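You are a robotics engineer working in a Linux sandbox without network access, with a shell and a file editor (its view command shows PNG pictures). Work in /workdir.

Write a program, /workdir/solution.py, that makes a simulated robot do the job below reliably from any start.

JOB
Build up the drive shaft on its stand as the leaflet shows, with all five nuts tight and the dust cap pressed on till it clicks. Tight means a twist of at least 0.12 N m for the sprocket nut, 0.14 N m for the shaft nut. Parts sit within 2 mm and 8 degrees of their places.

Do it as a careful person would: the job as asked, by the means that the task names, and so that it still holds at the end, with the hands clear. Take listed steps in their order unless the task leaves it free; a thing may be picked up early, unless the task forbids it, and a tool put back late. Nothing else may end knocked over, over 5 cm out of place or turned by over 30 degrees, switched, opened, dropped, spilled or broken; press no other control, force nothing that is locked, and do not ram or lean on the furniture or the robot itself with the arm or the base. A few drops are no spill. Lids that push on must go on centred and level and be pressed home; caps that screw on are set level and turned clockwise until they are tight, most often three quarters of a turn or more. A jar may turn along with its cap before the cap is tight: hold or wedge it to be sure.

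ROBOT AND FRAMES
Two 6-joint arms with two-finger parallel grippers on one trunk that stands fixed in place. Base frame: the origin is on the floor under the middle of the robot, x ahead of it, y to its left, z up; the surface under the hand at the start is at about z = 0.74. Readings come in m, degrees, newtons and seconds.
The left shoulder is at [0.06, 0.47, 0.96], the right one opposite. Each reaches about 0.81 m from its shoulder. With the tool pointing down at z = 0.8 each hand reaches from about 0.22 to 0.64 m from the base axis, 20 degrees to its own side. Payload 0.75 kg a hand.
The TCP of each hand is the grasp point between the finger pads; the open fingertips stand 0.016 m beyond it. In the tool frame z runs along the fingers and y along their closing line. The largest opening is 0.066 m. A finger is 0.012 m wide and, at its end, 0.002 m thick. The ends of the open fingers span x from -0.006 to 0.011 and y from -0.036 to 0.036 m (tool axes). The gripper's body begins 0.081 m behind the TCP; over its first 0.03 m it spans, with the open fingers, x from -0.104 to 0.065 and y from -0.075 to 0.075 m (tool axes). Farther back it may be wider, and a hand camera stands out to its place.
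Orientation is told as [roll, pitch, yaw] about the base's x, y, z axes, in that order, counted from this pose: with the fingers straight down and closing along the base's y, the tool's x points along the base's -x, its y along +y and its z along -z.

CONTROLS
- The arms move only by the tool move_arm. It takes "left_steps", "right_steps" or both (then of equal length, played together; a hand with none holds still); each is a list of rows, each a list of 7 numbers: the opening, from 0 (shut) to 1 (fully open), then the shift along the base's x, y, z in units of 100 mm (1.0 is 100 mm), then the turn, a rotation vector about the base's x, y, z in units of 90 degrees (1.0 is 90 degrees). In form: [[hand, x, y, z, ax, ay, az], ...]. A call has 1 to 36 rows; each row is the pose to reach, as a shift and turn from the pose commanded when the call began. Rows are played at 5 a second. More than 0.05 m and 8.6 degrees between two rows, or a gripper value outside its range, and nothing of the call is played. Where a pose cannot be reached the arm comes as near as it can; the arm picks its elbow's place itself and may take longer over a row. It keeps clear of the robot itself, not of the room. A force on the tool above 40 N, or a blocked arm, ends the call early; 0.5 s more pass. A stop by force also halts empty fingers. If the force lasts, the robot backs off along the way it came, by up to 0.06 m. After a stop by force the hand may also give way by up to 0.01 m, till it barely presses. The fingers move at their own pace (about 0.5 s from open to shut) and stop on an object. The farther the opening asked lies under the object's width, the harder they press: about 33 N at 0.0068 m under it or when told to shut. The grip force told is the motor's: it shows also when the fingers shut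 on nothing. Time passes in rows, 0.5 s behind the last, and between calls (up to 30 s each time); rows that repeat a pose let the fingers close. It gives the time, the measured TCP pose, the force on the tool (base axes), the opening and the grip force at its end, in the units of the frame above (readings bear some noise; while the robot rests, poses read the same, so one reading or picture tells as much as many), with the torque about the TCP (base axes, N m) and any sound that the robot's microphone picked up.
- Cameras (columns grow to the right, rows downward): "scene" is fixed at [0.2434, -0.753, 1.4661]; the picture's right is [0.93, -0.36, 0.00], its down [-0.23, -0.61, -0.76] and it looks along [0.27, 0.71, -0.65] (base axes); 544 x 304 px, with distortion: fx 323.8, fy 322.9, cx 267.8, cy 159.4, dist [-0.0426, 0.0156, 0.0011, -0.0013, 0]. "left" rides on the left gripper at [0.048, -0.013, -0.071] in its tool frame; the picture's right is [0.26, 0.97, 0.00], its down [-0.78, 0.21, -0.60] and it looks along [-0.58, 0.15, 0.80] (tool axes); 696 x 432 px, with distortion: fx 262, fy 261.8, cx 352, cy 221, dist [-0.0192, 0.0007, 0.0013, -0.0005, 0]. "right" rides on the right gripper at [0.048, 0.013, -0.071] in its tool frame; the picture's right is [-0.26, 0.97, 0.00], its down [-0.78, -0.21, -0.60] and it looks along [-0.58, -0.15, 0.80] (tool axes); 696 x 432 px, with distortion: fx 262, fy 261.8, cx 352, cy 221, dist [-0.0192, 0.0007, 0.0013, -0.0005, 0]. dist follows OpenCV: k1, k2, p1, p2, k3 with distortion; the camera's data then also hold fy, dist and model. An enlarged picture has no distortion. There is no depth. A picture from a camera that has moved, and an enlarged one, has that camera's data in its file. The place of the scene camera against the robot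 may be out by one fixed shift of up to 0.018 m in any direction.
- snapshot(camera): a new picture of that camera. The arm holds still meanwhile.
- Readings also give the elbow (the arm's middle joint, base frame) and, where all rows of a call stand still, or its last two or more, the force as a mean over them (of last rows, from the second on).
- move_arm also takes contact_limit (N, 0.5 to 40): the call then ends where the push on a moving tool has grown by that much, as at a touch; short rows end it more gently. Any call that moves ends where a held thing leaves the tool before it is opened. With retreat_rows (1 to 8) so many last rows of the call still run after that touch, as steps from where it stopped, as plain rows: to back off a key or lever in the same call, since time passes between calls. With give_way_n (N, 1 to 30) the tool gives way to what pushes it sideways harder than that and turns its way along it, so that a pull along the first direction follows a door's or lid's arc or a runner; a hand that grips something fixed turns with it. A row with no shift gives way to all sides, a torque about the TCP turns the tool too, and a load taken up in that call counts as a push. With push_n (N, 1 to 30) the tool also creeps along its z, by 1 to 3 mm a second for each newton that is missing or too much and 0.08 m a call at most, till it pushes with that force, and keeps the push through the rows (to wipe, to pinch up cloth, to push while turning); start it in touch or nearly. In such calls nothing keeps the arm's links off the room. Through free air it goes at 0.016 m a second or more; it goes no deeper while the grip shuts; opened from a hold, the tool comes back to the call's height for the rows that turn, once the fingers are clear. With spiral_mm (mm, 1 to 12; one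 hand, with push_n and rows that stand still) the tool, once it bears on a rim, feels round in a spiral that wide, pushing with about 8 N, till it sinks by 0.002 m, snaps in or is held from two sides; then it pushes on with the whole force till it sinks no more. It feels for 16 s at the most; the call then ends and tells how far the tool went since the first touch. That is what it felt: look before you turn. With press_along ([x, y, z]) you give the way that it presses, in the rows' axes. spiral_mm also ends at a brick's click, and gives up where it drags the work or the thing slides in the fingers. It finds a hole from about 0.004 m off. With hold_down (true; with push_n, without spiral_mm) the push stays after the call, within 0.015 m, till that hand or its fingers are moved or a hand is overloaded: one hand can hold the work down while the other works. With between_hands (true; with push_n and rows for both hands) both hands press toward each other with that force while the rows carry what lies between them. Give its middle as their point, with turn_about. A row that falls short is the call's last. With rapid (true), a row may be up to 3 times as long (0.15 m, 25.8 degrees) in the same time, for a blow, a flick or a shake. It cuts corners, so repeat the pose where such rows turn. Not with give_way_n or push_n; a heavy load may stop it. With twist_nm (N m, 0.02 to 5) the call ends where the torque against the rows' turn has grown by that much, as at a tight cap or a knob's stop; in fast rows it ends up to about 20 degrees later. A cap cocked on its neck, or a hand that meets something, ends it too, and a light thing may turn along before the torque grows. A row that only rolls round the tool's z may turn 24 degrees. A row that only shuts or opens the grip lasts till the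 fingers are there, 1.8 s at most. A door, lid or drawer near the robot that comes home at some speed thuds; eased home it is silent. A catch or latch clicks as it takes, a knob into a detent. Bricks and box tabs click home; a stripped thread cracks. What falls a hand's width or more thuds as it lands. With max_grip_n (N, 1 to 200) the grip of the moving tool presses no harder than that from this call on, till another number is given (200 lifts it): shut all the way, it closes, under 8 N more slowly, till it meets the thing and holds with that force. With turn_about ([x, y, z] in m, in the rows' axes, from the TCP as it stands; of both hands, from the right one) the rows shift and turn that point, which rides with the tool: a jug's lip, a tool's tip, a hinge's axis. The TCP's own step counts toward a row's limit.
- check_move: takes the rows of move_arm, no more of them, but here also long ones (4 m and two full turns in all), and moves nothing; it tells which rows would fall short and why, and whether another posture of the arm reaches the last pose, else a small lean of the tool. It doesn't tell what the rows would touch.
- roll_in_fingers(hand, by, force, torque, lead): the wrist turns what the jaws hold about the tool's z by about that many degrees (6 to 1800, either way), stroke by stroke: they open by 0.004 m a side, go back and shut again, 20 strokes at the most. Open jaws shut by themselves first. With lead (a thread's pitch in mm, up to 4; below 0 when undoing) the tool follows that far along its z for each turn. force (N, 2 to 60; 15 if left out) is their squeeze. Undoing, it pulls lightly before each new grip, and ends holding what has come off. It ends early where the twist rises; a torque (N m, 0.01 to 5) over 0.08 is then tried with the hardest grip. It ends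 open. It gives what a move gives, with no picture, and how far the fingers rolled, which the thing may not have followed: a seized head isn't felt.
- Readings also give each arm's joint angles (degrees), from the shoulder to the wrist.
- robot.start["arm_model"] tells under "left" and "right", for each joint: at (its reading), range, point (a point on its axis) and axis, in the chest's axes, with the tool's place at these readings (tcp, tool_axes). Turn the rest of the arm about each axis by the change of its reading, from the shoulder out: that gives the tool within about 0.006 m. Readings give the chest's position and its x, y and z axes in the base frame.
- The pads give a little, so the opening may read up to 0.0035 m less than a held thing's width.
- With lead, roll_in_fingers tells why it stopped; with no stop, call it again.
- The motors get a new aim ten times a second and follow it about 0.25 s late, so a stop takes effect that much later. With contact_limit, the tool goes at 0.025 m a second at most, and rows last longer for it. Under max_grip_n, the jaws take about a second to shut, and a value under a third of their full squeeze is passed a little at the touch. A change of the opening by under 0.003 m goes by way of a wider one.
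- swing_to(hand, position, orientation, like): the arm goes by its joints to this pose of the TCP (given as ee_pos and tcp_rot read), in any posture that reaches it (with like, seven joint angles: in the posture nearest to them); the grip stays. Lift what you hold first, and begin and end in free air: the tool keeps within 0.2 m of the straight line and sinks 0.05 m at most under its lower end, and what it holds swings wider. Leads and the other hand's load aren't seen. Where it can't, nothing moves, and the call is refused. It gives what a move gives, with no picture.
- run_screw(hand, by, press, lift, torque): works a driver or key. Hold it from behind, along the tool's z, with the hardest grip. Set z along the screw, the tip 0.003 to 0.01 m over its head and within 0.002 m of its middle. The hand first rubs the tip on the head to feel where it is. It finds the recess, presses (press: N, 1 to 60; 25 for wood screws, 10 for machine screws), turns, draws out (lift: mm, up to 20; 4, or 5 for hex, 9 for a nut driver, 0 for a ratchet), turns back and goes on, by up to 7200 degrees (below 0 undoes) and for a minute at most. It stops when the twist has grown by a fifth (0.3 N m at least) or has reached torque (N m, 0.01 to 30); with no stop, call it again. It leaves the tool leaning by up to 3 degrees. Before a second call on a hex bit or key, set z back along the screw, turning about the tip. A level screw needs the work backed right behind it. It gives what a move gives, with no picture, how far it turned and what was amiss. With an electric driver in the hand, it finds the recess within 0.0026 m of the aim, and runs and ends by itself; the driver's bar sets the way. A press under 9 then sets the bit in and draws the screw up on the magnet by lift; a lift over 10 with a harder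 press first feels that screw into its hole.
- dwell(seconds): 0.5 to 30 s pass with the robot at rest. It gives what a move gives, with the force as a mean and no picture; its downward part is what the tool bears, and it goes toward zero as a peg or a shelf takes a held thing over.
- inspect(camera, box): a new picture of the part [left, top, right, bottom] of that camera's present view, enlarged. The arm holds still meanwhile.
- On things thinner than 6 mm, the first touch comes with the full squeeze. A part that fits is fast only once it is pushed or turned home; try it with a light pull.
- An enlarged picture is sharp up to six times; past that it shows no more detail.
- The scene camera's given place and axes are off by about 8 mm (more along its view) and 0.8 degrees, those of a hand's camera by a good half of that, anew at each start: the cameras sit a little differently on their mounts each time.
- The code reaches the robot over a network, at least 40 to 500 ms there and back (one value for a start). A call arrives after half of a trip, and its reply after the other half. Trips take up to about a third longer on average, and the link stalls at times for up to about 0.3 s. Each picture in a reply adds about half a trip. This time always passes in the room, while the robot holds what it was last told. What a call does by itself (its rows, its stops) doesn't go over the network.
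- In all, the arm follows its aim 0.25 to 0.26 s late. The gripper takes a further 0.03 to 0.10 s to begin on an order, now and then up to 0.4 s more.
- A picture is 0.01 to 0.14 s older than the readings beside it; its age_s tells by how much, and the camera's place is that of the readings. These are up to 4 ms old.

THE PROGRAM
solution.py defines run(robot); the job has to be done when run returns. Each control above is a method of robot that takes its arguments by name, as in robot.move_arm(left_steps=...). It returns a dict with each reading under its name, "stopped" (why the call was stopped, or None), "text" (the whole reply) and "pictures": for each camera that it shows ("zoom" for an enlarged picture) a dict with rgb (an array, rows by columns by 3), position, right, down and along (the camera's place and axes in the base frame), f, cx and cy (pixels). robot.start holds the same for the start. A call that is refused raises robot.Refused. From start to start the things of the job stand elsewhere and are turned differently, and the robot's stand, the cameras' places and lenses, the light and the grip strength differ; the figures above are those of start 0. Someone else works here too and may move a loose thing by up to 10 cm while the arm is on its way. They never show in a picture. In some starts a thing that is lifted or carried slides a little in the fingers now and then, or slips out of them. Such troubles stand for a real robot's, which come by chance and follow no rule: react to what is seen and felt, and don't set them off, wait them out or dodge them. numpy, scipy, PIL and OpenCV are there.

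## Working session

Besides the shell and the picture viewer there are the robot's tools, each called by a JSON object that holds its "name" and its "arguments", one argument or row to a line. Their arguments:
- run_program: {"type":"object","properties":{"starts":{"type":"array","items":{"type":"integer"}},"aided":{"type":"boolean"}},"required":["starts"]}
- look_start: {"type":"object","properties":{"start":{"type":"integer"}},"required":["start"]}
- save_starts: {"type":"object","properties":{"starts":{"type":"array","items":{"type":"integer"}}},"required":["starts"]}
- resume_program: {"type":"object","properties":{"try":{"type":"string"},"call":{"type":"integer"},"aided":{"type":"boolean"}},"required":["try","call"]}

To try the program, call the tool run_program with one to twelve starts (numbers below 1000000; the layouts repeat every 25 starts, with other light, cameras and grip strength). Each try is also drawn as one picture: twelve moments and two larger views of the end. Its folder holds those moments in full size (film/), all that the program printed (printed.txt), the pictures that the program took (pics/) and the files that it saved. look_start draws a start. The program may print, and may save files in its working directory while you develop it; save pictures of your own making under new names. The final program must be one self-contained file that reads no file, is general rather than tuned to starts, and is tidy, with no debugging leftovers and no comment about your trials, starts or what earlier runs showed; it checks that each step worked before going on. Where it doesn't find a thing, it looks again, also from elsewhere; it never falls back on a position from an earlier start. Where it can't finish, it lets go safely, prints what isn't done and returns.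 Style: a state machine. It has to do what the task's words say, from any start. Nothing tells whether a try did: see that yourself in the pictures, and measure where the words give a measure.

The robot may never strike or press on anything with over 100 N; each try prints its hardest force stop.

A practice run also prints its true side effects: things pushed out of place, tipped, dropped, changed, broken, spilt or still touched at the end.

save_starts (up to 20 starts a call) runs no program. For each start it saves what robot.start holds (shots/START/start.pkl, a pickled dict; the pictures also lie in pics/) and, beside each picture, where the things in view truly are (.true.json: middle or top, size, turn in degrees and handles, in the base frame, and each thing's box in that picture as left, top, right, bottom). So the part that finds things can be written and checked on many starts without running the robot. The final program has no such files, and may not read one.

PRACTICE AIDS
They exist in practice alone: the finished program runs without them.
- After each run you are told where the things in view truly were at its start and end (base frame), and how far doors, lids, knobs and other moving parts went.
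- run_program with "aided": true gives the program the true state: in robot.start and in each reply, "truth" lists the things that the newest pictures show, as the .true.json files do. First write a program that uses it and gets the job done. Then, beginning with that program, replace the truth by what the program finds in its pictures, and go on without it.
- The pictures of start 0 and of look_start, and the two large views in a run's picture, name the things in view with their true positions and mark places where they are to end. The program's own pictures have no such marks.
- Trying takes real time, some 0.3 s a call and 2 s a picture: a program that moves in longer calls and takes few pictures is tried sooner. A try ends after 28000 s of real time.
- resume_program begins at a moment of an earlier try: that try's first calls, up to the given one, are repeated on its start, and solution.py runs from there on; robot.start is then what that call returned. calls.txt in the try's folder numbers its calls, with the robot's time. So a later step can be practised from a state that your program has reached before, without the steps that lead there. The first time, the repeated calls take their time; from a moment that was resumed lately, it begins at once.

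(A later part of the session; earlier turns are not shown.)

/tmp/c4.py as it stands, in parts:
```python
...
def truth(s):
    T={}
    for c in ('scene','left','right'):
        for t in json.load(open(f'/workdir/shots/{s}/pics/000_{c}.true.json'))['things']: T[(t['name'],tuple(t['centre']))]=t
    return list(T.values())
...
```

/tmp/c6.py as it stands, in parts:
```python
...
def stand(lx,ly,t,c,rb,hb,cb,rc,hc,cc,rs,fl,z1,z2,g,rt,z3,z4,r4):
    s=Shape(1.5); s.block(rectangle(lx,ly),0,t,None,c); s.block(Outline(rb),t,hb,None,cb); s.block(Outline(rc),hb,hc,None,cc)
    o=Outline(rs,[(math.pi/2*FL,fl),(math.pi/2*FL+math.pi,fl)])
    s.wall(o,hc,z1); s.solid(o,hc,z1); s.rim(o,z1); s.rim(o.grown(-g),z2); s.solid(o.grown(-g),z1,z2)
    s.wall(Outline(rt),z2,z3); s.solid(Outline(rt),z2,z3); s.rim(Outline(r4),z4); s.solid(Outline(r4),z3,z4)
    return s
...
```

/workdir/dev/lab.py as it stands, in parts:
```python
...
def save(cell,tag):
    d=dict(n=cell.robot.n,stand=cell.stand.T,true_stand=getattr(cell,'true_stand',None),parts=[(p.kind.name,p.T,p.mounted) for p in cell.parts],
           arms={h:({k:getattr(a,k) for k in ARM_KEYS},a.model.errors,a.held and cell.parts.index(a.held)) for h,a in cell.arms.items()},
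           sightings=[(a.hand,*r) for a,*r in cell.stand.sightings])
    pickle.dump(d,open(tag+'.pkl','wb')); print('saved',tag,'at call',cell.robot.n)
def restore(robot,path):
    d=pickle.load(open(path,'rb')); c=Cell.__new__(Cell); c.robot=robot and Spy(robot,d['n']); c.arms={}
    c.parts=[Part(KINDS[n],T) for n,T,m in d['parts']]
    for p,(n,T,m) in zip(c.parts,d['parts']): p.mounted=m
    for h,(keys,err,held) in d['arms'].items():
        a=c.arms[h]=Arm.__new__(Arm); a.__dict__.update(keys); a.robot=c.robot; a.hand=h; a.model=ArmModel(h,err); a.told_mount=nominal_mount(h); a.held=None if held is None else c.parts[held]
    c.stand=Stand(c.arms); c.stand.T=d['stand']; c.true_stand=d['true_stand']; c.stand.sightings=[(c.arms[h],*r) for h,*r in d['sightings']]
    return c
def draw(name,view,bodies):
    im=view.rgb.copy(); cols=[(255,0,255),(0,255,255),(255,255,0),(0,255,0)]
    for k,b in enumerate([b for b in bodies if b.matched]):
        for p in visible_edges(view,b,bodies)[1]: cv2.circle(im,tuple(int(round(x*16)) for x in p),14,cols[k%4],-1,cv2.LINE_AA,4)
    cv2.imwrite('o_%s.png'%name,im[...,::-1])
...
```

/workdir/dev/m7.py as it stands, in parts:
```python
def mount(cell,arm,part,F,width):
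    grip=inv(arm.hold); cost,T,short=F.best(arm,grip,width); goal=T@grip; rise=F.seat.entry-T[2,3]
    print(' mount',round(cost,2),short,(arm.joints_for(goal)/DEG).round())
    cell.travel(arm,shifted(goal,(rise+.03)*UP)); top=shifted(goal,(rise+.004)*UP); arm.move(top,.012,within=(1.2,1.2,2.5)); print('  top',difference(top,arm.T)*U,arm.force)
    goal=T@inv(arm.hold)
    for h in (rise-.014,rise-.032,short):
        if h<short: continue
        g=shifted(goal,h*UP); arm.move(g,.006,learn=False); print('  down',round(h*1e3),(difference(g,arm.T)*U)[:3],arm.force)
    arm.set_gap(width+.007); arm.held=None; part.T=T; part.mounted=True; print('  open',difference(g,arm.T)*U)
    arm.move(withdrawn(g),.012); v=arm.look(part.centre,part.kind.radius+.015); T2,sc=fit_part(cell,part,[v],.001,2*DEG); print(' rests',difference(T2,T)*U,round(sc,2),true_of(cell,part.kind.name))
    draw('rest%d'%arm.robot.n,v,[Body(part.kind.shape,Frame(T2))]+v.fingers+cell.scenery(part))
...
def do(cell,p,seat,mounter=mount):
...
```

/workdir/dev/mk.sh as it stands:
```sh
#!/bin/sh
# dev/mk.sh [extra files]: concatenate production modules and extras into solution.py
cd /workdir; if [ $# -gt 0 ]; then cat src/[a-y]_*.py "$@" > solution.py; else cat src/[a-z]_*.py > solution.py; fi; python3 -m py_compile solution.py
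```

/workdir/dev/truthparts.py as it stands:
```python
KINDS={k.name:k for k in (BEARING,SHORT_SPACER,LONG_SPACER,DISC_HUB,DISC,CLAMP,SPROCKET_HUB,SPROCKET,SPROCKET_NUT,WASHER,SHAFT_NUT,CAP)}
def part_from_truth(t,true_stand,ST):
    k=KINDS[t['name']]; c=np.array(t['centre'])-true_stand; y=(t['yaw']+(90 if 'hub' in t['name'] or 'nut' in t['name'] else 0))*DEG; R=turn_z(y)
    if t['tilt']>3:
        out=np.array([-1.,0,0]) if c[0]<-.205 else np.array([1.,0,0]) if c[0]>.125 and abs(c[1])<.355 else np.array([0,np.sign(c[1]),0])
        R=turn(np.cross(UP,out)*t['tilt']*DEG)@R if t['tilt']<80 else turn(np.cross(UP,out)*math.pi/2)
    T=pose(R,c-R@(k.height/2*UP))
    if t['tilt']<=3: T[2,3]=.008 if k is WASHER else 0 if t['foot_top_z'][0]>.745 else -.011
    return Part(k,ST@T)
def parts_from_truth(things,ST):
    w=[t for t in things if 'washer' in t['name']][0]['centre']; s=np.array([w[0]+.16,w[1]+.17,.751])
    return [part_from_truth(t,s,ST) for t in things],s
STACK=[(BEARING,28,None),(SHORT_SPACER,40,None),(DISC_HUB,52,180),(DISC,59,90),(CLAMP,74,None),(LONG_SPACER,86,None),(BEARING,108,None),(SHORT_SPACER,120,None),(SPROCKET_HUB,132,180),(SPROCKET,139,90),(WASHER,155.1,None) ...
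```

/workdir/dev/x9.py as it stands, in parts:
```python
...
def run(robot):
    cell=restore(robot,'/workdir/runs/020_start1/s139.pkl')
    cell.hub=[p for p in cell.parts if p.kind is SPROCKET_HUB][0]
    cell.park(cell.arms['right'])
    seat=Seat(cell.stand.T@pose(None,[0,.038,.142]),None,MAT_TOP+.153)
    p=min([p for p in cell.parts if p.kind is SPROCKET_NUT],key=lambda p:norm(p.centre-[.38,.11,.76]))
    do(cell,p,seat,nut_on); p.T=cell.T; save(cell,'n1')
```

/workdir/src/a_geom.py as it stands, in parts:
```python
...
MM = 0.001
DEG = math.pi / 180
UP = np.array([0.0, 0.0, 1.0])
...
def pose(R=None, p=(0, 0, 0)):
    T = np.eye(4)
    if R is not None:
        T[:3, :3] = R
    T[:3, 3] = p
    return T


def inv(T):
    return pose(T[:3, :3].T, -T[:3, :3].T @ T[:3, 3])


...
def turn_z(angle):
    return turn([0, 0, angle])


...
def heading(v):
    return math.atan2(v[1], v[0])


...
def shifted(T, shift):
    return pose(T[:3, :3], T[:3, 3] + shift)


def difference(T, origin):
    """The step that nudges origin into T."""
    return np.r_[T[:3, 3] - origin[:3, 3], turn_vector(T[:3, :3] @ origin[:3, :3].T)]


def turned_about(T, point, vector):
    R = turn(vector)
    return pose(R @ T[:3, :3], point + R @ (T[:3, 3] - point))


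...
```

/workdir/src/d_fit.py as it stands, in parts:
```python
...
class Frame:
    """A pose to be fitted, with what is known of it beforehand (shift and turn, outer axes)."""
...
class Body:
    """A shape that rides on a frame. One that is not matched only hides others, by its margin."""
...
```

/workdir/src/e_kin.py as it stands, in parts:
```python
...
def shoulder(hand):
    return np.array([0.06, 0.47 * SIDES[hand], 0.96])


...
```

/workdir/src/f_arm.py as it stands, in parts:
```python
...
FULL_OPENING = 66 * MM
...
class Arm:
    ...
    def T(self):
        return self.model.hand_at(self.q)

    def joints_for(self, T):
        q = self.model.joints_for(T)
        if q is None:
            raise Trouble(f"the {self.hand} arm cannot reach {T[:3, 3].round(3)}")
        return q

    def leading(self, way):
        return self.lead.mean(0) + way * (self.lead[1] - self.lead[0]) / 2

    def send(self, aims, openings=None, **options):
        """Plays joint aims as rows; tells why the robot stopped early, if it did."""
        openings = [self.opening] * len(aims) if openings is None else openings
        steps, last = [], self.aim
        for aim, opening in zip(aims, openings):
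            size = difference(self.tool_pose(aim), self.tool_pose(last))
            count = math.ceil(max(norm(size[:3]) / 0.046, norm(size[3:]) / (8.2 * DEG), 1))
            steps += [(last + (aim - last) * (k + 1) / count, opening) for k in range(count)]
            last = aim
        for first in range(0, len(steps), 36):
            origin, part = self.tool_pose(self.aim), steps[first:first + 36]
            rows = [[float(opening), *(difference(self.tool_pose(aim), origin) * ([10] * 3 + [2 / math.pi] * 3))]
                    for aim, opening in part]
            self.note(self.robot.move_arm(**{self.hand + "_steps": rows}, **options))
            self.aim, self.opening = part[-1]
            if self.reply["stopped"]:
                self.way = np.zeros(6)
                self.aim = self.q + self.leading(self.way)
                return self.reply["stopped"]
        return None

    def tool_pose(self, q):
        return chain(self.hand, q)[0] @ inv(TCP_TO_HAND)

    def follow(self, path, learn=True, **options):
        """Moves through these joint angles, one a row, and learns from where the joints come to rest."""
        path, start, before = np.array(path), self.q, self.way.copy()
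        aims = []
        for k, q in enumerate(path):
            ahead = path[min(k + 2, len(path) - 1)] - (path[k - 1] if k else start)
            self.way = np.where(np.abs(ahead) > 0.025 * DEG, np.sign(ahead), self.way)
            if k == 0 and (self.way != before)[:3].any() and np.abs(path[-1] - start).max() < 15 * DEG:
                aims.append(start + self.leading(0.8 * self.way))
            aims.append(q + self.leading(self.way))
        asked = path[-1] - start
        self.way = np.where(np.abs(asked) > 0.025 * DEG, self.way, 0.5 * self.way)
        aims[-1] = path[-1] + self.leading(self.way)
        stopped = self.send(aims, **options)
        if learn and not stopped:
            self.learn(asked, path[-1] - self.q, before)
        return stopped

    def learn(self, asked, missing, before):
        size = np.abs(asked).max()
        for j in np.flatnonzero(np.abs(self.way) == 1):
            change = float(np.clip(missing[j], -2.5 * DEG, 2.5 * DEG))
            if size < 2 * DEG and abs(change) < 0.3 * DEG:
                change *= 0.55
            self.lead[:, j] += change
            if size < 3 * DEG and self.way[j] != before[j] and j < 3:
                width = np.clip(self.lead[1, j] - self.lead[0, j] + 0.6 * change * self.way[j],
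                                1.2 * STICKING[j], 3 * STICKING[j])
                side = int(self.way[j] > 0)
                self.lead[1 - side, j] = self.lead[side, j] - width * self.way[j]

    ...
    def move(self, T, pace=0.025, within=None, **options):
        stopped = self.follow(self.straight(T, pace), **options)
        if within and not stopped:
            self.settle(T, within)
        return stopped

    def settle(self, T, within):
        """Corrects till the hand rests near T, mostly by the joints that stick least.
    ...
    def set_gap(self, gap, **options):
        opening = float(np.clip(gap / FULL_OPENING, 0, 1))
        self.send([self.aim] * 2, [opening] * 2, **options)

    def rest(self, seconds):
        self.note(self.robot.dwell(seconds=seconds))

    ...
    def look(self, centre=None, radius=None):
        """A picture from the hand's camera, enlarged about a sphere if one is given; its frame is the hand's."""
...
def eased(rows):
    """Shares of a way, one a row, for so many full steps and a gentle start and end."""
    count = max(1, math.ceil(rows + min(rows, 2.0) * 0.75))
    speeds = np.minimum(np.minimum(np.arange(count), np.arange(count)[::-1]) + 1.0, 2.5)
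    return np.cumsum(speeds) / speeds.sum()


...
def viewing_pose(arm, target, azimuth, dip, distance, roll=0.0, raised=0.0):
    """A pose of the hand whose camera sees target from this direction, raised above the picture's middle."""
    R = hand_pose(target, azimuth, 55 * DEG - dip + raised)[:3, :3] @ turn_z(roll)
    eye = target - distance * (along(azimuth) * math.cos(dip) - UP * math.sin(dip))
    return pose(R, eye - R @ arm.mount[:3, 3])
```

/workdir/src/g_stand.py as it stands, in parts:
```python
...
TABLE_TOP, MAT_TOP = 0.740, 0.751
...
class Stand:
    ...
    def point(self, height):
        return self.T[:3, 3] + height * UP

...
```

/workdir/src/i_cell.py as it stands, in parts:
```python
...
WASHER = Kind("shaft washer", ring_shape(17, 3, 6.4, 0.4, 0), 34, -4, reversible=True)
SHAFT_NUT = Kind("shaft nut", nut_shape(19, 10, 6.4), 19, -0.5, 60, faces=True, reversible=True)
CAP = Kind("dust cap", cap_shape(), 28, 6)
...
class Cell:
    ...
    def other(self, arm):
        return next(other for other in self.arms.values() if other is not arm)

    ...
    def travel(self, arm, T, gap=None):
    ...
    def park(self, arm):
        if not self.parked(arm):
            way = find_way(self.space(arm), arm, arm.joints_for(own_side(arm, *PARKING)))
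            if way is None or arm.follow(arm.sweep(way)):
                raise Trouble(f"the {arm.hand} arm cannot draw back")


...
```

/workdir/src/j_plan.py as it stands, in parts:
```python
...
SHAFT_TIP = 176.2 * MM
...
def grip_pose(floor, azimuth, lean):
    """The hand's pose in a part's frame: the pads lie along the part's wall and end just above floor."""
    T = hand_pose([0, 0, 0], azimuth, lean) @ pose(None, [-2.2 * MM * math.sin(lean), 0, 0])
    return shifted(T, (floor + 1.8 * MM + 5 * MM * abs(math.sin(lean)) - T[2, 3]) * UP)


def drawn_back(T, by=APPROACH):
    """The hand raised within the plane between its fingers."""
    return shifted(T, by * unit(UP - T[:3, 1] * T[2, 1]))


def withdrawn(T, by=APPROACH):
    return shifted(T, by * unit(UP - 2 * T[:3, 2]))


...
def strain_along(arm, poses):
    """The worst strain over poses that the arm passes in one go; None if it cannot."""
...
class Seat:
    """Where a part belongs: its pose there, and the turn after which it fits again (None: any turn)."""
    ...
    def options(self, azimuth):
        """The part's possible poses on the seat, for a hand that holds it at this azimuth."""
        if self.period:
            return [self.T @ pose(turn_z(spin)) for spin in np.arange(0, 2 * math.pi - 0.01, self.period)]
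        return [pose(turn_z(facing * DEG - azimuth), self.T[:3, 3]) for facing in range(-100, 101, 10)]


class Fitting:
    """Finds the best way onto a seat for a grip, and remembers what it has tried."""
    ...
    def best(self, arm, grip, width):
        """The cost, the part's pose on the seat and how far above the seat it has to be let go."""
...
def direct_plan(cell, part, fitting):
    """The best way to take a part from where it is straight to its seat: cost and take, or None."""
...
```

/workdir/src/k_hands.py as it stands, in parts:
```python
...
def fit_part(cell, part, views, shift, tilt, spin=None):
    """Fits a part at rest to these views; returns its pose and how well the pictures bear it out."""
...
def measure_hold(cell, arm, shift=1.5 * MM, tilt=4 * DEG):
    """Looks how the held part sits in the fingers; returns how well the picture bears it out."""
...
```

View /tmp/m.png

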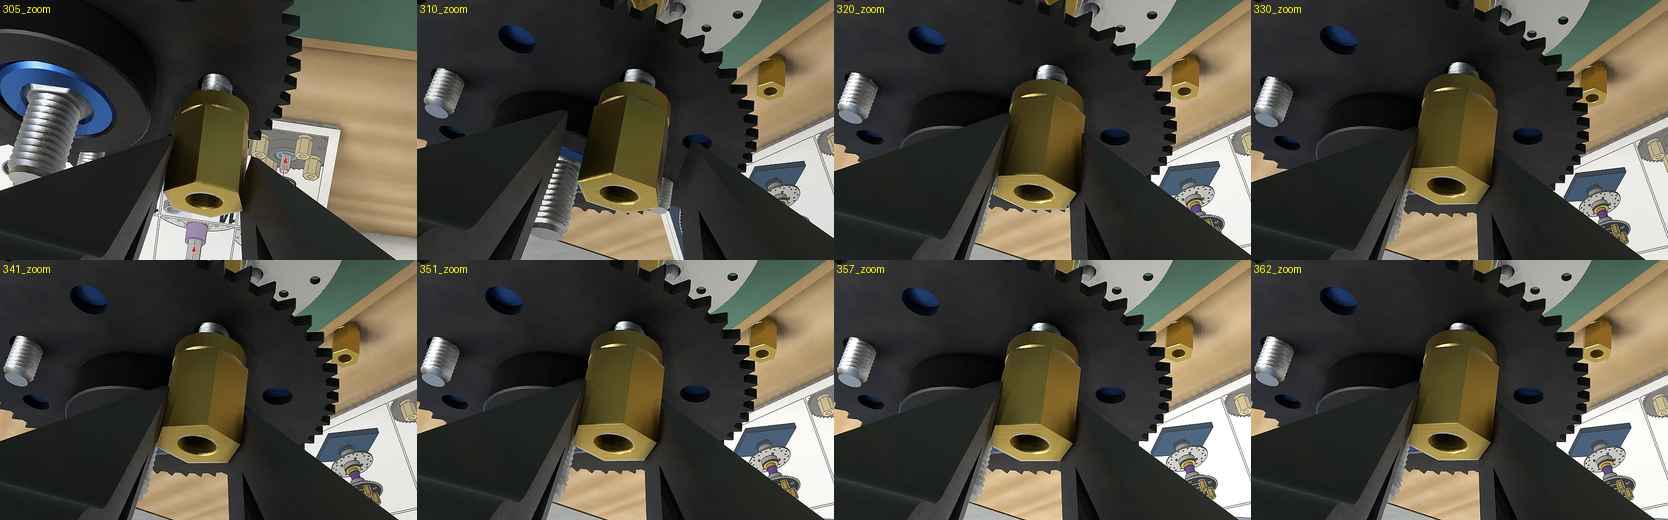

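```bash
cd /workdir && python3 - <<'EOF'
import re
s=open('src/f_arm.py').read()
s=s.replace('''        steps, last = [], self.aim
        for aim, opening in zip(aims, openings):
            size = difference(self.tool_pose(aim), self.tool_pose(last))
''','''        steps, last = [], self.aim
        for aim, opening in zip(aims, openings):
            size = difference(self.tool_pose(aim), self.tool_pose(last)) / (3 if options.get("rapid") else 1)
''')
s=s.replace('''    def follow(self, path, learn=True, **options):
        """Moves through these joint angles, one a row, and learns from where the joints come to rest."""
        path, start, before = np.array(path), self.q, self.way.copy()
        aims = []
''','''    def follow(self, path, learn=True, **options):
        """Moves through these joint angles, one a row, and learns from where the joints come to rest."""
        path, start, before = np.array(path), self.q, self.way.copy()
        aims = []
''')
s=s.replace('''    def learn(self, asked''','''    def cycle(self, rows, **options):
        """Plays rows of joint angles and finger gaps; where a row repeats the angles only the fingers move."""
        aims, last = [], self.q
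        for q, _ in rows:
            if aims and np.array_equal(q, last):
                aims.append(aims[-1])
                continue
            self.way = np.where(np.abs(q - last) > 0.025 * DEG, np.sign(q - last), self.way)
            aims.append(q + self.leading(self.way))
            last = q
        return self.send(aims, [gap / FULL_OPENING for _, gap in rows], **options)

    def learn(self, asked''')
open('src/f_arm.py','w').write(s)
EOF
cat > dev/x11.py <<'EOF'
def nut_truth(cell,name='sprocket nut'):
    th=cell.robot.truth['things'] if isinstance(cell.robot.truth,dict) else cell.robot.truth
    return [(((np.array(t['centre'])-cell.true_stand)*1e3).round(1).tolist(),t['yaw'],t['tilt']) for t in th if (name in t['name'] or 'sprocket hub' in t['name']) and t['centre'][2]>.85]
def arc(arm,c,H,a0,a1,step=7.5):
    return [arm.joints_for(turned_about(H,c,[0,0,(a0+s*(a1-a0))*DEG])) for s in eased(abs(a1-a0)/step)]
def run(robot):
    cell=restore(robot,'/workdir/runs/022_start1/n2.pkl'); arm=cell.arms['left']
    c=cell.stand.point(.145)+[.0,.038,0]
    H=pose(None,c)@grip_pose(.011,-10*DEG,30*DEG)
    def show(tag,a,look=False):
        if look: arm.look(c+.01*UP,.03)
        g=turned_about(H,c,[0,0,a*DEG]); print(tag,arm.reply['time_s'],(difference(g,arm.T)*U),'F',arm.force,'M',arm.torque,arm.gap,nut_truth(cell) if look else '')
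    def rows(a0,a1,n,step):
        r=[]
        for k in range(n):
            back=arc(arm,c,H,a1,a0,step); fwd=arc(arm,c,H,a0,a1,step)
            r+=[(fwd[-1],.029)]+[(q,.029) for q in back]+[(back[-1],.029),(back[-1],.006)]+[(q,.006) for q in fwd]+[(fwd[-1],.006)]
        return r
    arm.cycle(rows(0,-60,2,20),rapid=True); show('2x60',-60,True)
    arm.cycle(rows(0,-60,2,24),rapid=True); show('2x60',-60,True)
    arm.set_gap(.006); arm.follow(arc(arm,c,H,-60,-90),learn=False); show('30',-90,True)
    for k in range(4):
        arm.cycle(rows(30,-90,1+(k>1),22),rapid=True); show('120',-90,True)
    save(cell,'n3')
    for k in range(12):
        arm.set_gap(.029); arm.follow(arc(arm,c,H,-90,-30,20),rapid=True); arm.set_gap(.006); show('shut',-30)
        for a in (-50,-70,-90):
            arm.follow(arc(arm,c,H,a+20,a),learn=False); show('  t%d'%k,a,a==-90)
EOF
dev/mk.sh dev/truthparts.py dev/lab.py dev/m7.py dev/x11.py
```

```text
(no output)
```

{"name": "resume_program", "arguments": {
  "try": "022_start1",
  "call": 319,
  "aided": true
}}

```text
start 1: the program ran to its end; ended at 764 s after 99 calls; force stops 0; side effects: shaft nut1 is still touched; picture: runs/023_start1/film.png
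truly, at the start (base frame, m): ball bearing middle [0.644, 0.163, 0.752], turned 20.0 degrees; short spacer middle [0.638, 0.247, 0.752], turned -53.0 degrees; red disc hub middle [0.545, 0.261, 0.762], turned -66.0 degrees; brake disc middle [0.584, 0.44, 0.758], turned 42.0 degrees; clamp plate middle [0.282, 0.149, 0.754], turned -166.0 degrees; long spacer middle [0.319, 0.237, 0.762], turned 161.0 degrees; ball bearing middle [0.338, 0.345, 0.757], turned -149.0 degrees; short spacer middle [0.446, 0.25, 0.757], turned 123.0 degrees; blue sprocket hub middle [0.607, -0.052, 0.762], turned 102.0 degrees; chain sprocket middle [0.591, -0.239, 0.758], turned 54.0 degrees; shaft washer middle [0.34, -0.059, 0.76], turned -99.0 degrees; sprocket nut middle [0.641, 0.06, 0.752], turned 99.0 degrees; sprocket nut middle [0.379, 0.11, 0.763], turned -96.0 degrees; sprocket nut middle [0.447, -0.129, 0.763], turned -73.0 degrees; sprocket nut middle [0.389, 0.012, 0.763], turned 102.0 degrees; shaft nut middle [0.283, -0.149, 0.751], turned 35.0 degrees
truly, at the end (base frame, m): red disc hub middle [0.5, 0.111, 0.814], turned -91.0 degrees; brake disc middle [0.501, 0.111, 0.817], turned -91.0 degrees; clamp plate middle [0.5, 0.111, 0.831], turned -92.0 degrees; long spacer middle [0.5, 0.111, 0.848], turned -119.0 degrees; blue sprocket hub middle [0.5, 0.111, 0.894], turned 85.0 degrees; chain sprocket middle [0.5, 0.112, 0.898], turned -5.0 degrees; shaft washer middle [0.34, -0.059, 0.76], turned -99.0 degrees; sprocket nut middle [0.503, 0.149, 0.905], turned -167.0 degrees; sprocket nut middle [0.447, -0.129, 0.763], turned -73.0 degrees; sprocket nut middle [0.389, 0.012, 0.763], turned 102.0 degrees; shaft nut middle [0.282, -0.149, 0.75], turned 33.0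 degrees; dust cap middle [0.47, -0.088, 0.762], turned 76.0 degrees; shaft stand middle [0.5, 0.111, 0.839], turned -90.0 degrees; drive shaft job board middle [0.46, 0.111, 0.749], turned -90.0 degrees; drive shaft leaflet middle [0.81, 0.032, 0.873], turned -92.0 degrees; burnt brushplate middle [0.5, -0.71, 0.747], turned -78.0 degrees
 1.9  1.5] M [-0.13 -0.27  0.05] 0.0165 
  t6 713.9 [-0.45 -1.27  0.87 -0.64 -0.69 -0.54] F [-6.6  2.9  2.9] M [-0.14 -0.23  0.11] 0.0165 [([0.0, -0.0, 143.0], 90.0, 1), ([1.0, 38.0, 154.0], -70.0, 1)]
shut 718.4 [ 0.9  -1.08 -0.55  0.19  0.18 -0.01] F [ 4.77 -2.93 -0.38] M [-0.01 -0.19  0.02] 0.0162 
  t7 720.1 [-1.69 -1.37 -0.28 -0.38 -0.42 -0.35] F [-5.9  2.9  3.3] M [-0.08 -0.29  0.07] 0.0162 
  t7 721.8 [-2.06 -1.78 -0.27 -0.63 -0.84 -0.6 ] F [-4.9  3.1  2.7] M [-0.12 -0.19  0.07] 0.0162 
  t7 723.6 [-1.88 -2.09  0.33 -1.02 -0.93 -0.94] F [-6.3  2.1  4.2] M [-0.22 -0.28  0.12] 0.0162 [([0.0, -0.0, 143.0], 87.0, 1), ([2.0, 38.0, 154.0], -129.0, 1)]
shut 728.3 [ 0.1  -1.29  0.87 -0.28  0.08 -0.23] F [ 3.81 -2.8  -0.06] M [-0.08 -0.23  0.01] 0.0164 
  t8 730.0 [-1.85 -1.64  0.95 -0.12 -0.49 -0.28] F [-2.6  1.6 -0.2] M [ 0.09 -0.28  0.14] 0.0163 
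  t8 731.8 [-2.77 -2.22  1.03 -0.05 -1.64 -1.98] F [-4.7  1.   0.5] M [ 0.04 -0.3   0.42] 0.0163 
  t8 733.5 [-3.5  -5.34  1.49 -0.99 -1.65 -1.28] F [-7.   3.3  1.6] M [-0.06 -0.23  0.26] 0.0189 [([0.0, -0.0, 143.0], 85.0, 0), ([3.0, 38.0, 154.0], -165.0, 0)]
shut 738.2 [-1.72 -1.04 -0.59 -0.14  0.09 -0.07] F [ 6.75 -4.63 -0.1 ] M [0.18 0.13 0.02] 0.0184 
  t9 740.0 [-1.42 -2.07  0.17 -0.15 -0.21 -0.33] F [-5.   2.7  2.4] M [-0.01 -0.22  0.03] 0.0178 
  t9 741.7 [-2.77 -2.69  0.91 -0.38 -1.41 -1.92] F [-4.2  1.7  2.1] M [-0.01 -0.3   0.39] 0.0165 
  t9 743.5 [-3.35 -5.51  1.02 -1.1  -1.24 -1.9 ] F [-4.8  3.7  2.1] M [ 0.   -0.23  0.28] 0.0186 [([0.0, -0.0, 143.0], 85.0, 2), ([3.0, 38.0, 153.0], -165.0, 2)]
shut 748.2 [-1.01 -1.56 -0.81 -0.12  0.37  0.11] F [ 4.59 -2.47 -0.32] M [-0.01 -0.19  0.02] 0.0185 
  t10 749.9 [-1.73 -2.12  0.   -0.19 -0.14 -0.67] F [-4.4  2.6  2.2] M [ 0.01 -0.21  0.04] 0.0179 
  t10 751.6 [-2.46 -3.34  1.17 -0.59 -1.35 -2.07] F [-3.6  2.4  2.4] M [-0.08 -0.22  0.32] 0.0163 
  t10 753.4 [-3.94 -6.21  1.48 -1.08 -1.29 -1.72] F [-7.3  4.   4.6] M [-0.08 -0.24  0.25] 0.0182 [([0.0, -0.0, 143.0], 85.0, 2), ([4.0, 38.0, 153.0], -167.0, 2)]
shut 758.1 [-0.2  -1.22  0.61 -0.15 -0.03  0.07] F [ 4.64 -2.96 -0.17] M [-0.04 -0.22  0.07] 0.0186 
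  t11 759.8 [-1.28 -3.09  1.13 -0.43 -0.54 -0.41] F [-5.5  2.7  2.2] M [-0.01 -0.17  0.03] 0.0176 
  t11 761.6 [-1.86 -3.55  1.59 -0.7  -1.26 -1.82] F [-3.8  1.4  0.3] M [-0.05 -0.27  0.35] 0.0164 
  t11 763.3 [-3.5  -6.58  1.91 -1.49 -1.3  -1.72] F [-5.7  4.1  3.6] M [-0.05 -0.26  0.25] 0.0176 [([0.0, -0.0, 143.0], 85.0, 1), ([3.0, 38.0, 154.0], -167.0, 2)]
```

```bash
cd /workdir; cat runs/023_start1/printed.txt | cut -c1-230
```

```text
2x60 606.4 [ 0.13 -0.47  0.59  0.21 -1.31  0.23] F [-6.1  2.9  0.2] M [-0.03 -0.27  0.09] 0.0161 [([0.0, -0.0, 143.0], 91.0, 1), ([0.0, 38.0, 159.0], 139.0, 1)]
2x60 613.1 [ 0.46 -0.83  0.37  0.14 -1.1   0.24] F [-5.2  2.7  1.3] M [ 0.   -0.26  0.07] 0.0161 [([0.0, -0.0, 143.0], 91.0, 1), ([0.0, 38.0, 159.0], 19.0, 1)]
30 616.5 [ 0.04 -0.72 -0.04 -0.35 -1.73  0.75] F [-6.7  2.6  0. ] M [-0.03 -0.32  0.06] 0.0161 [([0.0, -0.0, 143.0], 91.0, 2), ([0.0, 38.0, 159.0], -12.0, 2)]
120 621.3 [ 0.47 -0.5   0.16 -0.27 -1.55  0.48] F [-6.9  2.9  0. ] M [ 0.02 -0.34  0.1 ] 0.0161 [([0.0, -0.0, 143.0], 91.0, 2), ([0.0, 38.0, 158.0], -131.0, 2)]
120 626.2 [ 0.35 -0.81  0.3  -0.17 -1.6   0.51] F [-5.9  2.2  0.8] M [ 0.   -0.37  0.07] 0.0161 [([0.0, -0.0, 143.0], 91.0, 2), ([0.0, 38.0, 158.0], 109.0, 2)]
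120 635.1 [ 0.82 -0.41 -0.28 -0.18 -1.62  0.48] F [-5.2  2.2  0.4] M [-0.01 -0.32  0.1 ] 0.0165 [([0.0, -0.0, 143.0], 91.0, 1), ([0.0, 38.0, 157.0], -131.0, 1)]
120 644.0 [-0.09 -0.14 -0.18 -0.12 -1.6   0.28] F [-6.3  3.7 -0.6] M [-0.18 -0.28  0.09] 0.0162 [([0.0, -0.0, 143.0], 90.0, 2), ([0.0, 38.0, 156.0], -11.0, 2)]
saved n3 at call 334
shut 648.7 [-0.15  1.14 -2.44  0.55 -0.45  0.12] F [ 5.91 -3.74 -0.33] M [-0.04 -0.16  0.02] 0.0162 
  t0 650.4 [ 0.33  1.35 -2.01 -0.08  0.1  -0.27] F [-5.   1.6  3.9] M [-0.13 -0.21  0.08] 0.0162 
  t0 652.2 [ 1.19  1.47 -1.69 -0.39 -0.26 -0.01] F [-4.5  2.3  3.8] M [-0.17 -0.23  0.06] 0.0162 
  t0 653.9 [ 1.72  1.12 -1.18 -1.07 -0.79 -0.01] F [-6.1  1.6  4.1] M [-0.17 -0.25  0.09] 0.0162 [([0.0, -0.0, 143.0], 92.0, 1), ([-1.0, 38.0, 155.0], -70.0, 1)]
shut 658.6 [ 0.73 -0.64 -1.28 -0.25  0.37  0.37] F [ 4.76 -3.04 -0.45] M [-0.03 -0.18  0.04] 0.0161 
  t1 660.4 [-1.73 -0.38 -0.81 -0.06 -0.19 -0.72] F [-5.2  3.8  4.1] M [-0.18 -0.24  0.08] 0.0161 
  t1 662.1 [-1.43 -0.71 -0.76 -0.48 -0.39 -0.76] F [-4.3  2.1  3.6] M [-0.16 -0.24  0.12] 0.0161 
  t1 663.8 [-1.09 -0.98 -0.09 -0.88 -0.97 -0.62] F [-5.3  2.3  3.7] M [-0.22 -0.21  0.1 ] 0.0161 [([0.0, -0.0, 143.0], 89.0, 1), ([1.0, 38.0, 155.0], -130.0, 1)]
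shut 668.5 [-0.62 -0.39  0.81 -0.12  0.37  0.1 ] F [ 6.95 -4.92 -0.37] M [ 0.2   0.08 -0.02] 0.0165 
  t2 670.2 [-0.16 -0.58  0.86 -0.44 -0.56 -0.51] F [-4.6  1.9  1.1] M [-0.13 -0.24  0.04] 0.0165 
  t2 672.1 [-0.41 -0.98  1.16 -0.72 -1.03 -0.51] F [-5.9  2.2  1.5] M [-0.23 -0.19  0.1 ] 0.0165 
  t2 673.8 [-0.24 -1.05  1.27 -1.19 -1.04 -0.72] F [-5.7  3.2  2. ] M [-0.17 -0.24  0.06] 0.0161 [([0.0, -0.0, 143.0], 90.0, 1), ([0.0, 38.0, 155.0], 170.0, 1)]
shut 678.5 [-0.29 -0.57  0.02 -0.07  0.29 -0.14] F [ 7.16 -4.93 -0.09] M [0.18 0.08 0.02] 0.0163 
  t3 680.2 [-0.31 -0.34  0.01 -0.26 -0.47 -0.41] F [-4.9  2.5  2.3] M [-0.11 -0.22  0.03] 0.0163 
  t3 682.0 [-0.02 -0.46  0.23 -0.55 -0.64 -0.21] F [-5.3  2.2  2.7] M [-0.11 -0.26  0.05] 0.0163 
  t3 683.9 [ 0.05 -0.61  0.47 -0.99 -1.04 -0.15] F [-6.8  1.8  2.5] M [-0.13 -0.24  0.13] 0.0163 [([0.0, -0.0, 143.0], 90.0, 1), ([0.0, 38.0, 155.0], 110.0, 1)]
shut 688.8 [ 0.47 -0.07  0.06 -0.27  0.21  0.02] F [ 4.5  -3.55 -0.1 ] M [-0.03 -0.15 -0.01] 0.0163 
  t4 690.5 [-0.27 -0.47  0.31  0.09 -0.48 -0.14] F [-4.5  2.1  0.9] M [-0.04 -0.21  0.08] 0.0163 
  t4 692.3 [-0.34 -0.4   0.45 -0.24 -0.78 -0.23] F [-5.7  2.3  2.3] M [-0.17 -0.25  0.05] 0.0163 
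  t4 694.0 [ 0.21 -0.76  0.64 -0.64 -0.93 -0.43] F [-5.8  2.   1.4] M [-0.14 -0.26  0.08] 0.0163 [([0.0, -0.0, 143.0], 90.0, 1), ([0.0, 38.0, 155.0], 50.0, 1)]
shut 698.7 [ 0.03 -0.26 -0.36  0.18  0.05  0.05] F [ 6.92 -4.81 -0.35] M [0.18 0.03 0.  ] 0.0164 
  t5 700.5 [-0.53 -0.16 -0.42 -0.06 -0.19 -0.53] F [-4.8  3.6  2. ] M [-0.25 -0.18  0.07] 0.0164 
  t5 702.2 [-1.03 -0.61 -0.24 -0.66 -0.58 -0.55] F [-5.2  2.5  2.7] M [-0.14 -0.28  0.07] 0.0164 
  t5 703.9 [-0.53 -0.53  0.36 -1.03 -0.77 -0.45] F [-6.   2.7  2.4] M [-0.18 -0.21  0.09] 0.0164 [([0.0, -0.0, 143.0], 89.0, 1), ([1.0, 38.0, 154.0], -10.0, 1)]
shut 708.6 [-0.08 -0.11  0.27 -0.26  0.34 -0.13] F [ 6.79 -4.95 -0.21] M [0.14 0.07 0.01] 0.0165 
  t6 710.4 [-0.49 -0.65  0.33  0.15 -0.17 -0.5 ] F [-4.6  2.6  1.6] M [-0.15 -0.24  0.04] 0.0165 
  t6 712.1 [-0.44 -1.08  0.61 -0.38 -0.45 -0.53] F [-4.2  1.9  1.5] M [-0.13 -0.27  0.05] 0.0165 
  t6 713.9 [-0.45 -1.27  0.87 -0.64 -0.69 -0.54] F [-6.6  2.9  2.9] M [-0.14 -0.23  0.11] 0.0165 [([0.0, -0.0, 143.0], 90.0, 1), ([1.0, 38.0, 154.0], -70.0, 1)]
shut 718.4 [ 0.9  -1.08 -0.55  0.19  0.18 -0.01] F [ 4.77 -2.93 -0.38] M [-0.01 -0.19  0.02] 0.0162 
  t7 720.1 [-1.69 -1.37 -0.28 -0.38 -0.42 -0.35] F [-5.9  2.9  3.3] M [-0.08 -0.29  0.07] 0.0162 
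  t7 721.8 [-2.06 -1.78 -0.27 -0.63 -0.84 -0.6 ] F [-4.9  3.1  2.7] M [-0.12 -0.19  0.07] 0.0162 
  t7 723.6 [-1.88 -2.09  0.33 -1.02 -0.93 -0.94] F [-6.3  2.1  4.2] M [-0.22 -0.28  0.12] 0.0162 [([0.0, -0.0, 143.0], 87.0, 1), ([2.0, 38.0, 154.0], -129.0, 1)]
shut 728.3 [ 0.1  -1.29  0.87 -0.28  0.08 -0.23] F [ 3.81 -2.8  -0.06] M [-0.08 -0.23  0.01] 0.0164 
  t8 730.0 [-1.85 -1.64  0.95 -0.12 -0.49 -0.28] F [-2.6  1.6 -0.2] M [ 0.09 -0.28  0.14] 0.0163 
  t8 731.8 [-2.77 -2.22  1.03 -0.05 -1.64 -1.98] F [-4.7  1.   0.5] M [ 0.04 -0.3   0.42] 0.0163 
  t8 733.5 [-3.5  -5.34  1.49 -0.99 -1.65 -1.28] F [-7.   3.3  1.6] M [-0.06 -0.23  0.26] 0.0189 [([0.0, -0.0, 143.0], 85.0, 0), ([3.0, 38.0, 154.0], -165.0, 0)]
shut 738.2 [-1.72 -1.04 -0.59 -0.14  0.09 -0.07] F [ 6.75 -4.63 -0.1 ] M [0.18 0.13 0.02] 0.0184 
  t9 740.0 [-1.42 -2.07  0.17 -0.15 -0.21 -0.33] F [-5.   2.7  2.4] M [-0.01 -0.22  0.03] 0.0178 
  t9 741.7 [-2.77 -2.69  0.91 -0.38 -1.41 -1.92] F [-4.2  1.7  2.1] M [-0.01 -0.3   0.39] 0.0165 
  t9 743.5 [-3.35 -5.51  1.02 -1.1  -1.24 -1.9 ] F [-4.8  3.7  2.1] M [ 0.   -0.23  0.28] 0.0186 [([0.0, -0.0, 143.0], 85.0, 2), ([3.0, 38.0, 153.0], -165.0, 2)]
shut 748.2 [-1.01 -1.56 -0.81 -0.12  0.37  0.11] F [ 4.59 -2.47 -0.32] M [-0.01 -0.19  0.02] 0.0185 
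  t10 749.9 [-1.73 -2.12  0.   -0.19 -0.14 -0.67] F [-4.4  2.6  2.2] M [ 0.01 -0.21  0.04] 0.0179 
  t10 751.6 [-2.46 -3.34  1.17 -0.59 -1.35 -2.07] F [-3.6  2.4  2.4] M [-0.08 -0.22  0.32] 0.0163 
  t10 753.4 [-3.94 -6.21  1.48 -1.08 -1.29 -1.72] F [-7.3  4.   4.6] M [-0.08 -0.24  0.25] 0.0182 [([0.0, -0.0, 143.0], 85.0, 2), ([4.0, 38.0, 153.0], -167.0, 2)]
shut 758.1 [-0.2  -1.22  0.61 -0.15 -0.03  0.07] F [ 4.64 -2.96 -0.17] M [-0.04 -0.22  0.07] 0.0186 
  t11 759.8 [-1.28 -3.09  1.13 -0.43 -0.54 -0.41] F [-5.5  2.7  2.2] M [-0.01 -0.17  0.03] 0.0176 
  t11 761.6 [-1.86 -3.55  1.59 -0.7  -1.26 -1.82] F [-3.8  1.4  0.3] M [-0.05 -0.27  0.35] 0.0164 
  t11 763.3 [-3.5  -6.58  1.91 -1.49 -1.3  -1.72] F [-5.7  4.1  3.6] M [-0.05 -0.26  0.25] 0.0176 [([0.0, -0.0, 143.0], 85.0, 1), ([3.0, 38.0, 154.0], -167.0, 2)]
```

```bash
cd /workdir
cat > dev/x12.py <<'EOF'
def hi_truth(cell,name):
    th=cell.robot.truth['things'] if isinstance(cell.robot.truth,dict) else cell.robot.truth
    return [(((np.array(t['centre'])-cell.true_stand)*1e3).round(1).tolist(),t['yaw'],t['tilt']) for t in th if name in t['name']]
def arc(arm,c,H,a0,a1,z0,z1,step=7.5):
    return [arm.joints_for(shifted(turned_about(H,c,[0,0,(a0+s*(a1-a0))*DEG]),(z0+s*(z1-z0))*UP)) for s in eased(abs(a1-a0)/step)]
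def spin_fit(cell,part,view,shift,tilt):
    was=part.T; R=[]
    for s in (0,20,40):
        part.T=was@pose(turn_z(s*DEG)); R.append(fit_part(cell,part,[view],shift,tilt,10*DEG))
    part.T=was; print('   spins',[(round(heading(T[:,0])/DEG%60),round(sc,2)) for T,sc in R]); return max(R,key=lambda r:r[1])
def put(cell,arm,part,F,width,depths):
    grip=inv(arm.hold); cost,T,short=F.best(arm,grip,width); 
    if part.kind.faces: T=turned_about(T,T[:3,3],[0,0,25*DEG])
    goal=T@grip; rise=F.seat.entry-T[2,3]; print(' mount',round(cost,2),short,(arm.joints_for(goal)/DEG).round())
    cell.travel(arm,shifted(goal,(rise+.03)*UP)); top=shifted(goal,(rise+.004)*UP); arm.move(top,.012)
    print(' hold',round(measure_hold(cell,arm),2)); goal=T@inv(arm.hold); top=shifted(goal,(rise+.004)*UP); arm.settle(top,(.7,.7,2))
    for h in depths:
        g=shifted(goal,(rise-h*MM)*UP); arm.move(g,.004,learn=False); print('  down',h,(difference(g,arm.T)*U)[:3],arm.force,'bottom',((arm.T@arm.hold)[2,3]-MAT_TOP)*1e3)
        if cell.robot.last.get('stopped') or arm.force[2]>28 or 'click' in cell.robot.last['text']: break
    arm.look(T[:3,3]+.015*UP,.03); print(hi_truth(cell,part.kind.name)); cell.goal=g
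def run(robot):
    cell=restore(robot,'/workdir/runs/020_start1/s139.pkl'); get=lambda k:[p for p in cell.parts if p.kind is k][0]
    seat=lambda z:Seat(cell.stand.T@pose(None,[0,0,z*MM]),None,MAT_TOP+SHAFT_TIP)
    do(cell,get(WASHER),seat(155.1))
    nut=get(SHAFT_NUT); F=Fitting(cell,nut,seat(160)); c,take=direct_plan(cell,nut,F); arm=take.arm
    cell.park(cell.other(arm)); cell.travel(arm,drawn_back(take.T@take.grip),take.gaps[0]); nut.T=spin_fit(cell,nut,arm.look(nut.centre,.022),.002,5*DEG)[0]
    do(cell,nut,seat(160),lambda *a:put(*a,(1,4,7))); arm=[a for a in cell.arms.values() if a.held][0]
    c=cell.stand.point(.17); H=shifted(cell.goal,.002*UP)
    arm.follow(arc(arm,c,H,0,-50,0,0),learn=False); print(' turned',arm.force,arm.torque,arm.gap); nut.T=arm.T@arm.hold; arm.held=None; nut.mounted=True
    arm.set_gap(.032); arm.move(withdrawn(arm.T,.02),.012); v=arm.look(nut.centre,.025); nut.T,sc=spin_fit(cell,nut,v,.001,2*DEG); print(' nut',(nut.T[:3,3]-cell.stand.point(0))*1e3,hi_truth(cell,'shaft nut'))
    draw('nut',v,[Body(nut.kind.shape,Frame(nut.T))]+v.fingers); save(cell,'e1')
    radial=heading(c-shoulder(arm.hand)); az=radial+60*DEG; flats=heading(nut.T[:,0])+30*DEG; a0=-((az-flats)%(60*DEG))/DEG
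    H=pose(None,[*c[:2],nut.T[2,3]])@grip_pose(-.0005,az,35*DEG); z=0
    print([strain_along(arm,[turned_about(H,c,[0,0,a*DEG])]) for a in (0,-60,-120)],a0)
    arm.move(turned_about(H,c,[0,0,a0*DEG]),.012); arm.set_gap(.008); print(arm.gap); arm.follow(arc(arm,c,H,a0,-120,0,0),learn=False,twist_nm=.2); print(arm.torque,arm.gap)
    pitch=1.5*MM
    for k in range(24):
        r=[]
        for j in range(2):
            back=arc(arm,c,H,-120,0,z,z,24); fwd=arc(arm,c,H,0,-120,z,z-pitch/3,24)
            r+=[(arc(arm,c,H,-121,-120,z,z)[-1],.032)]+[(q,.032) for q in back]+[(back[-1],.032),(back[-1],.008)]+[(q,.008) for q in fwd]+[(fwd[-1],.008)]; z-=pitch/3
        st=arm.cycle(r,rapid=True,twist_nm=.2); print('s',k,len(r),arm.reply['time_s'],arm.force,arm.torque,arm.gap,round((arm.T[2,3]-MAT_TOP)*1e3,1))
        if k%3==0 or st or arm.gap>.0192:
            arm.look(c,.03); t=hi_truth(cell,'shaft nut'); print('   ',t); z=MAT_TOP+t[0][0][2]*MM-.005-nut.T[2,3]
            if t[0][0][2]<164 and (st or arm.gap>.0192): break
    print(arm.reply['text'][:300])
    q0=arm.q.copy(); arm.set_gap(.032); print('after open',(arm.q-q0)/DEG); g=withdrawn(arm.T); arm.move(g,.012); print('withdrawn',difference(g,arm.T)*U)
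    nut.T=cell.stand.T@pose(None,[0,0,.158]); save(cell,'e2')
    cap=get(CAP); log=[]
    for az,dip in ((20,25),(50,60)):
        a=cell.arms['right']; cell.park(cell.arms['left']); cell.travel(a,viewing_pose(a,cap.centre,az*DEG,dip*DEG,.17,0,15*DEG),.066); v=a.look(cap.centre,.025); log.append((v.T,v.picture))
    pickle.dump(log,open('cap.pkl','wb')); print(hi_truth(cell,'cap'))
    do(cell,cap,seat(158),lambda *a:put(*a,(6,12,18,22,27,33,40,48,56)))
    print(cell.robot.last['text'][:200]); save(cell,'e3')
EOF
dev/mk.sh dev/truthparts.py dev/lab.py dev/m7.py dev/x12.py
```

```text
(no output)
```

{"name": "resume_program", "arguments": {
  "try": "020_start1",
  "call": 242,
  "aided": true
}}

```text
start 1: the program crashed; ended at 536 s after 31 calls; force stops 0; side effects: shaft end nut is still touched; picture: runs/024_start1/film.png
truly, at the start (base frame, m): ball bearing middle [0.644, 0.163, 0.752], turned 20.0 degrees; short spacer middle [0.638, 0.247, 0.752], turned -53.0 degrees; red disc hub middle [0.545, 0.261, 0.762], turned -66.0 degrees; brake disc middle [0.584, 0.44, 0.758], turned 42.0 degrees; clamp plate middle [0.282, 0.149, 0.754], turned -166.0 degrees; long spacer middle [0.319, 0.237, 0.762], turned 161.0 degrees; ball bearing middle [0.338, 0.345, 0.757], turned -149.0 degrees; short spacer middle [0.446, 0.25, 0.757], turned 123.0 degrees; blue sprocket hub middle [0.607, -0.052, 0.762], turned 102.0 degrees; chain sprocket middle [0.591, -0.239, 0.758], turned 54.0 degrees; shaft washer middle [0.34, -0.059, 0.76], turned -99.0 degrees; sprocket nut middle [0.641, 0.06, 0.752], turned 99.0 degrees; sprocket nut middle [0.379, 0.11, 0.763], turned -96.0 degrees; sprocket nut middle [0.447, -0.129, 0.763], turned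 -73.0 degrees; sprocket nut middle [0.389, 0.012, 0.763], turned 102.0 degrees; shaft nut middle [0.283, -0.149, 0.751], turned 35.0 degrees
truly, at the end (base frame, m): red disc hub middle [0.5, 0.111, 0.814], turned -90.0 degrees; brake disc middle [0.501, 0.111, 0.817], turned -90.0 degrees; clamp plate middle [0.5, 0.111, 0.831], turned -92.0 degrees; blue sprocket hub middle [0.5, 0.111, 0.894], turned 90.0 degrees; chain sprocket middle [0.5, 0.11, 0.897], turned 0.0 degrees; shaft washer middle [0.5, 0.111, 0.907], turned -74.0 degrees; sprocket nut middle [0.641, 0.06, 0.752], turned 99.0 degrees; sprocket nut middle [0.379, 0.11, 0.763], turned -96.0 degrees; sprocket nut middle [0.447, -0.129, 0.763], turned -73.0 degrees; sprocket nut middle [0.389, 0.012, 0.763], turned 102.0 degrees; shaft nut middle [0.285, -0.148, 0.785], turned 35.0 degrees; dust cap middle [0.47, -0.088, 0.762], turned 76.0 degrees; drive shaft job board middle [0.46, 0.111, 0.749], turned -90.0 degrees; shaft stand middle [0.5, 0.111, 0.839], turned -90.0 degrees
shaft washer 0.31 left 15
 seen [ 0.24 -0.55  0.54  0.04  0.08 -0.  ] 0.68
   [-1.94 -2.62 -1.66] [-2.83  1.72 -2.84] 6
 gap 0.0321 23.2 [-5.21 -1.15 -2.74 -0.36  0.57  0.32]
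 hold [ 1.7   1.22  1.79 -1.07 -0.79 -0.  ] 0.6 0.0321
 mount 0.15 0.0015 [-41.  37.  63.   4.  67.  -6.]
  top [ 0.27  0.2   0.29  0.31 -0.15 -0.12] [ 0.  -1.3  1.8]
  down 7 [ 0.09 -0.24  0.36] [ 0.7 -0.1  2.8]
  down 2 [ 0.45 -0.61  0.56] [ 1.8 -1.4  2.5]
  open [-0.9  -1.44  0.87 -0.21 -0.01  0.05]
 rests [-0.51  0.56 -0.1  -0.13 -0.09  0.  ] 0.68 [([0, 0, 156], -74.0, 0)]
   spins [(19, 0.66), (19, 0.66), (19, 0.66)]
shaft nut 2.0 right 50
 seen [-0.77  2.04  0.23 -0.78 -1.06 -0.73] 0.6
   [ 0.6   0.92 -2.16] [0.09 0.35 0.24] 1
 gap 0.0183 22.4 [-0.04  0.03  0.33 -0.08  0.05 -0.06]
 hold [-1.03 -0.4  -0.59 -0.68  0.84 -0.91] 0.62 0.0183
 mount 0.95 0.0 [ 48.  60.  31.  24.  48. -33.]
Traceback (most recent call last):
  File "solution.py", line 1704, in run
    do(cell,nut,seat(160),lambda *a:put(*a,(1,4,7))); arm=[a for a in cell.arms.values() if a.held][0]
    ~~^^^^^^^^^^^^^^^^^^^^^^^^^^^^^^^^^^^^^^^^^^^^^^
  File "solution.py", line 1677, in do
    pick(cell,p,take); mounter(cell,take.arm,p,F,take.width)
                       ~~~~~~~^^^^^^^^^^^^^^^^^^^^^^^^^^^^^^
  File "solution.py", line 1704, in <lambda>
    do(cell,nut,seat(160),lambda *a:put(*a,(1,4,7))); arm=[a for a in cell.arms.values() if a.held][0]
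                                    ~~~^^^^^^^^^^^^
  File "solution.py", line 1692, in put
    cell.travel(arm,shifted(goal,(rise+.03)*UP)); top=shifted(goal,(rise+.004)*UP); arm.move(top,.012)
    ~~~~~~~~~~~^^^^^^^^^^^^^^^^^^^^^^^^^^^^^^^^^
  File "solution.py", line 1279, in travel
    goal = arm.joints_for(T)
  File "solution.py", line 773, in joints_for
    raise Trouble(f"the {self.hand} arm cannot reach {T[:3, 3].round(3)}")
<run_path>.Trouble: the right arm cannot reach [0.5  0.11 0.96]
```

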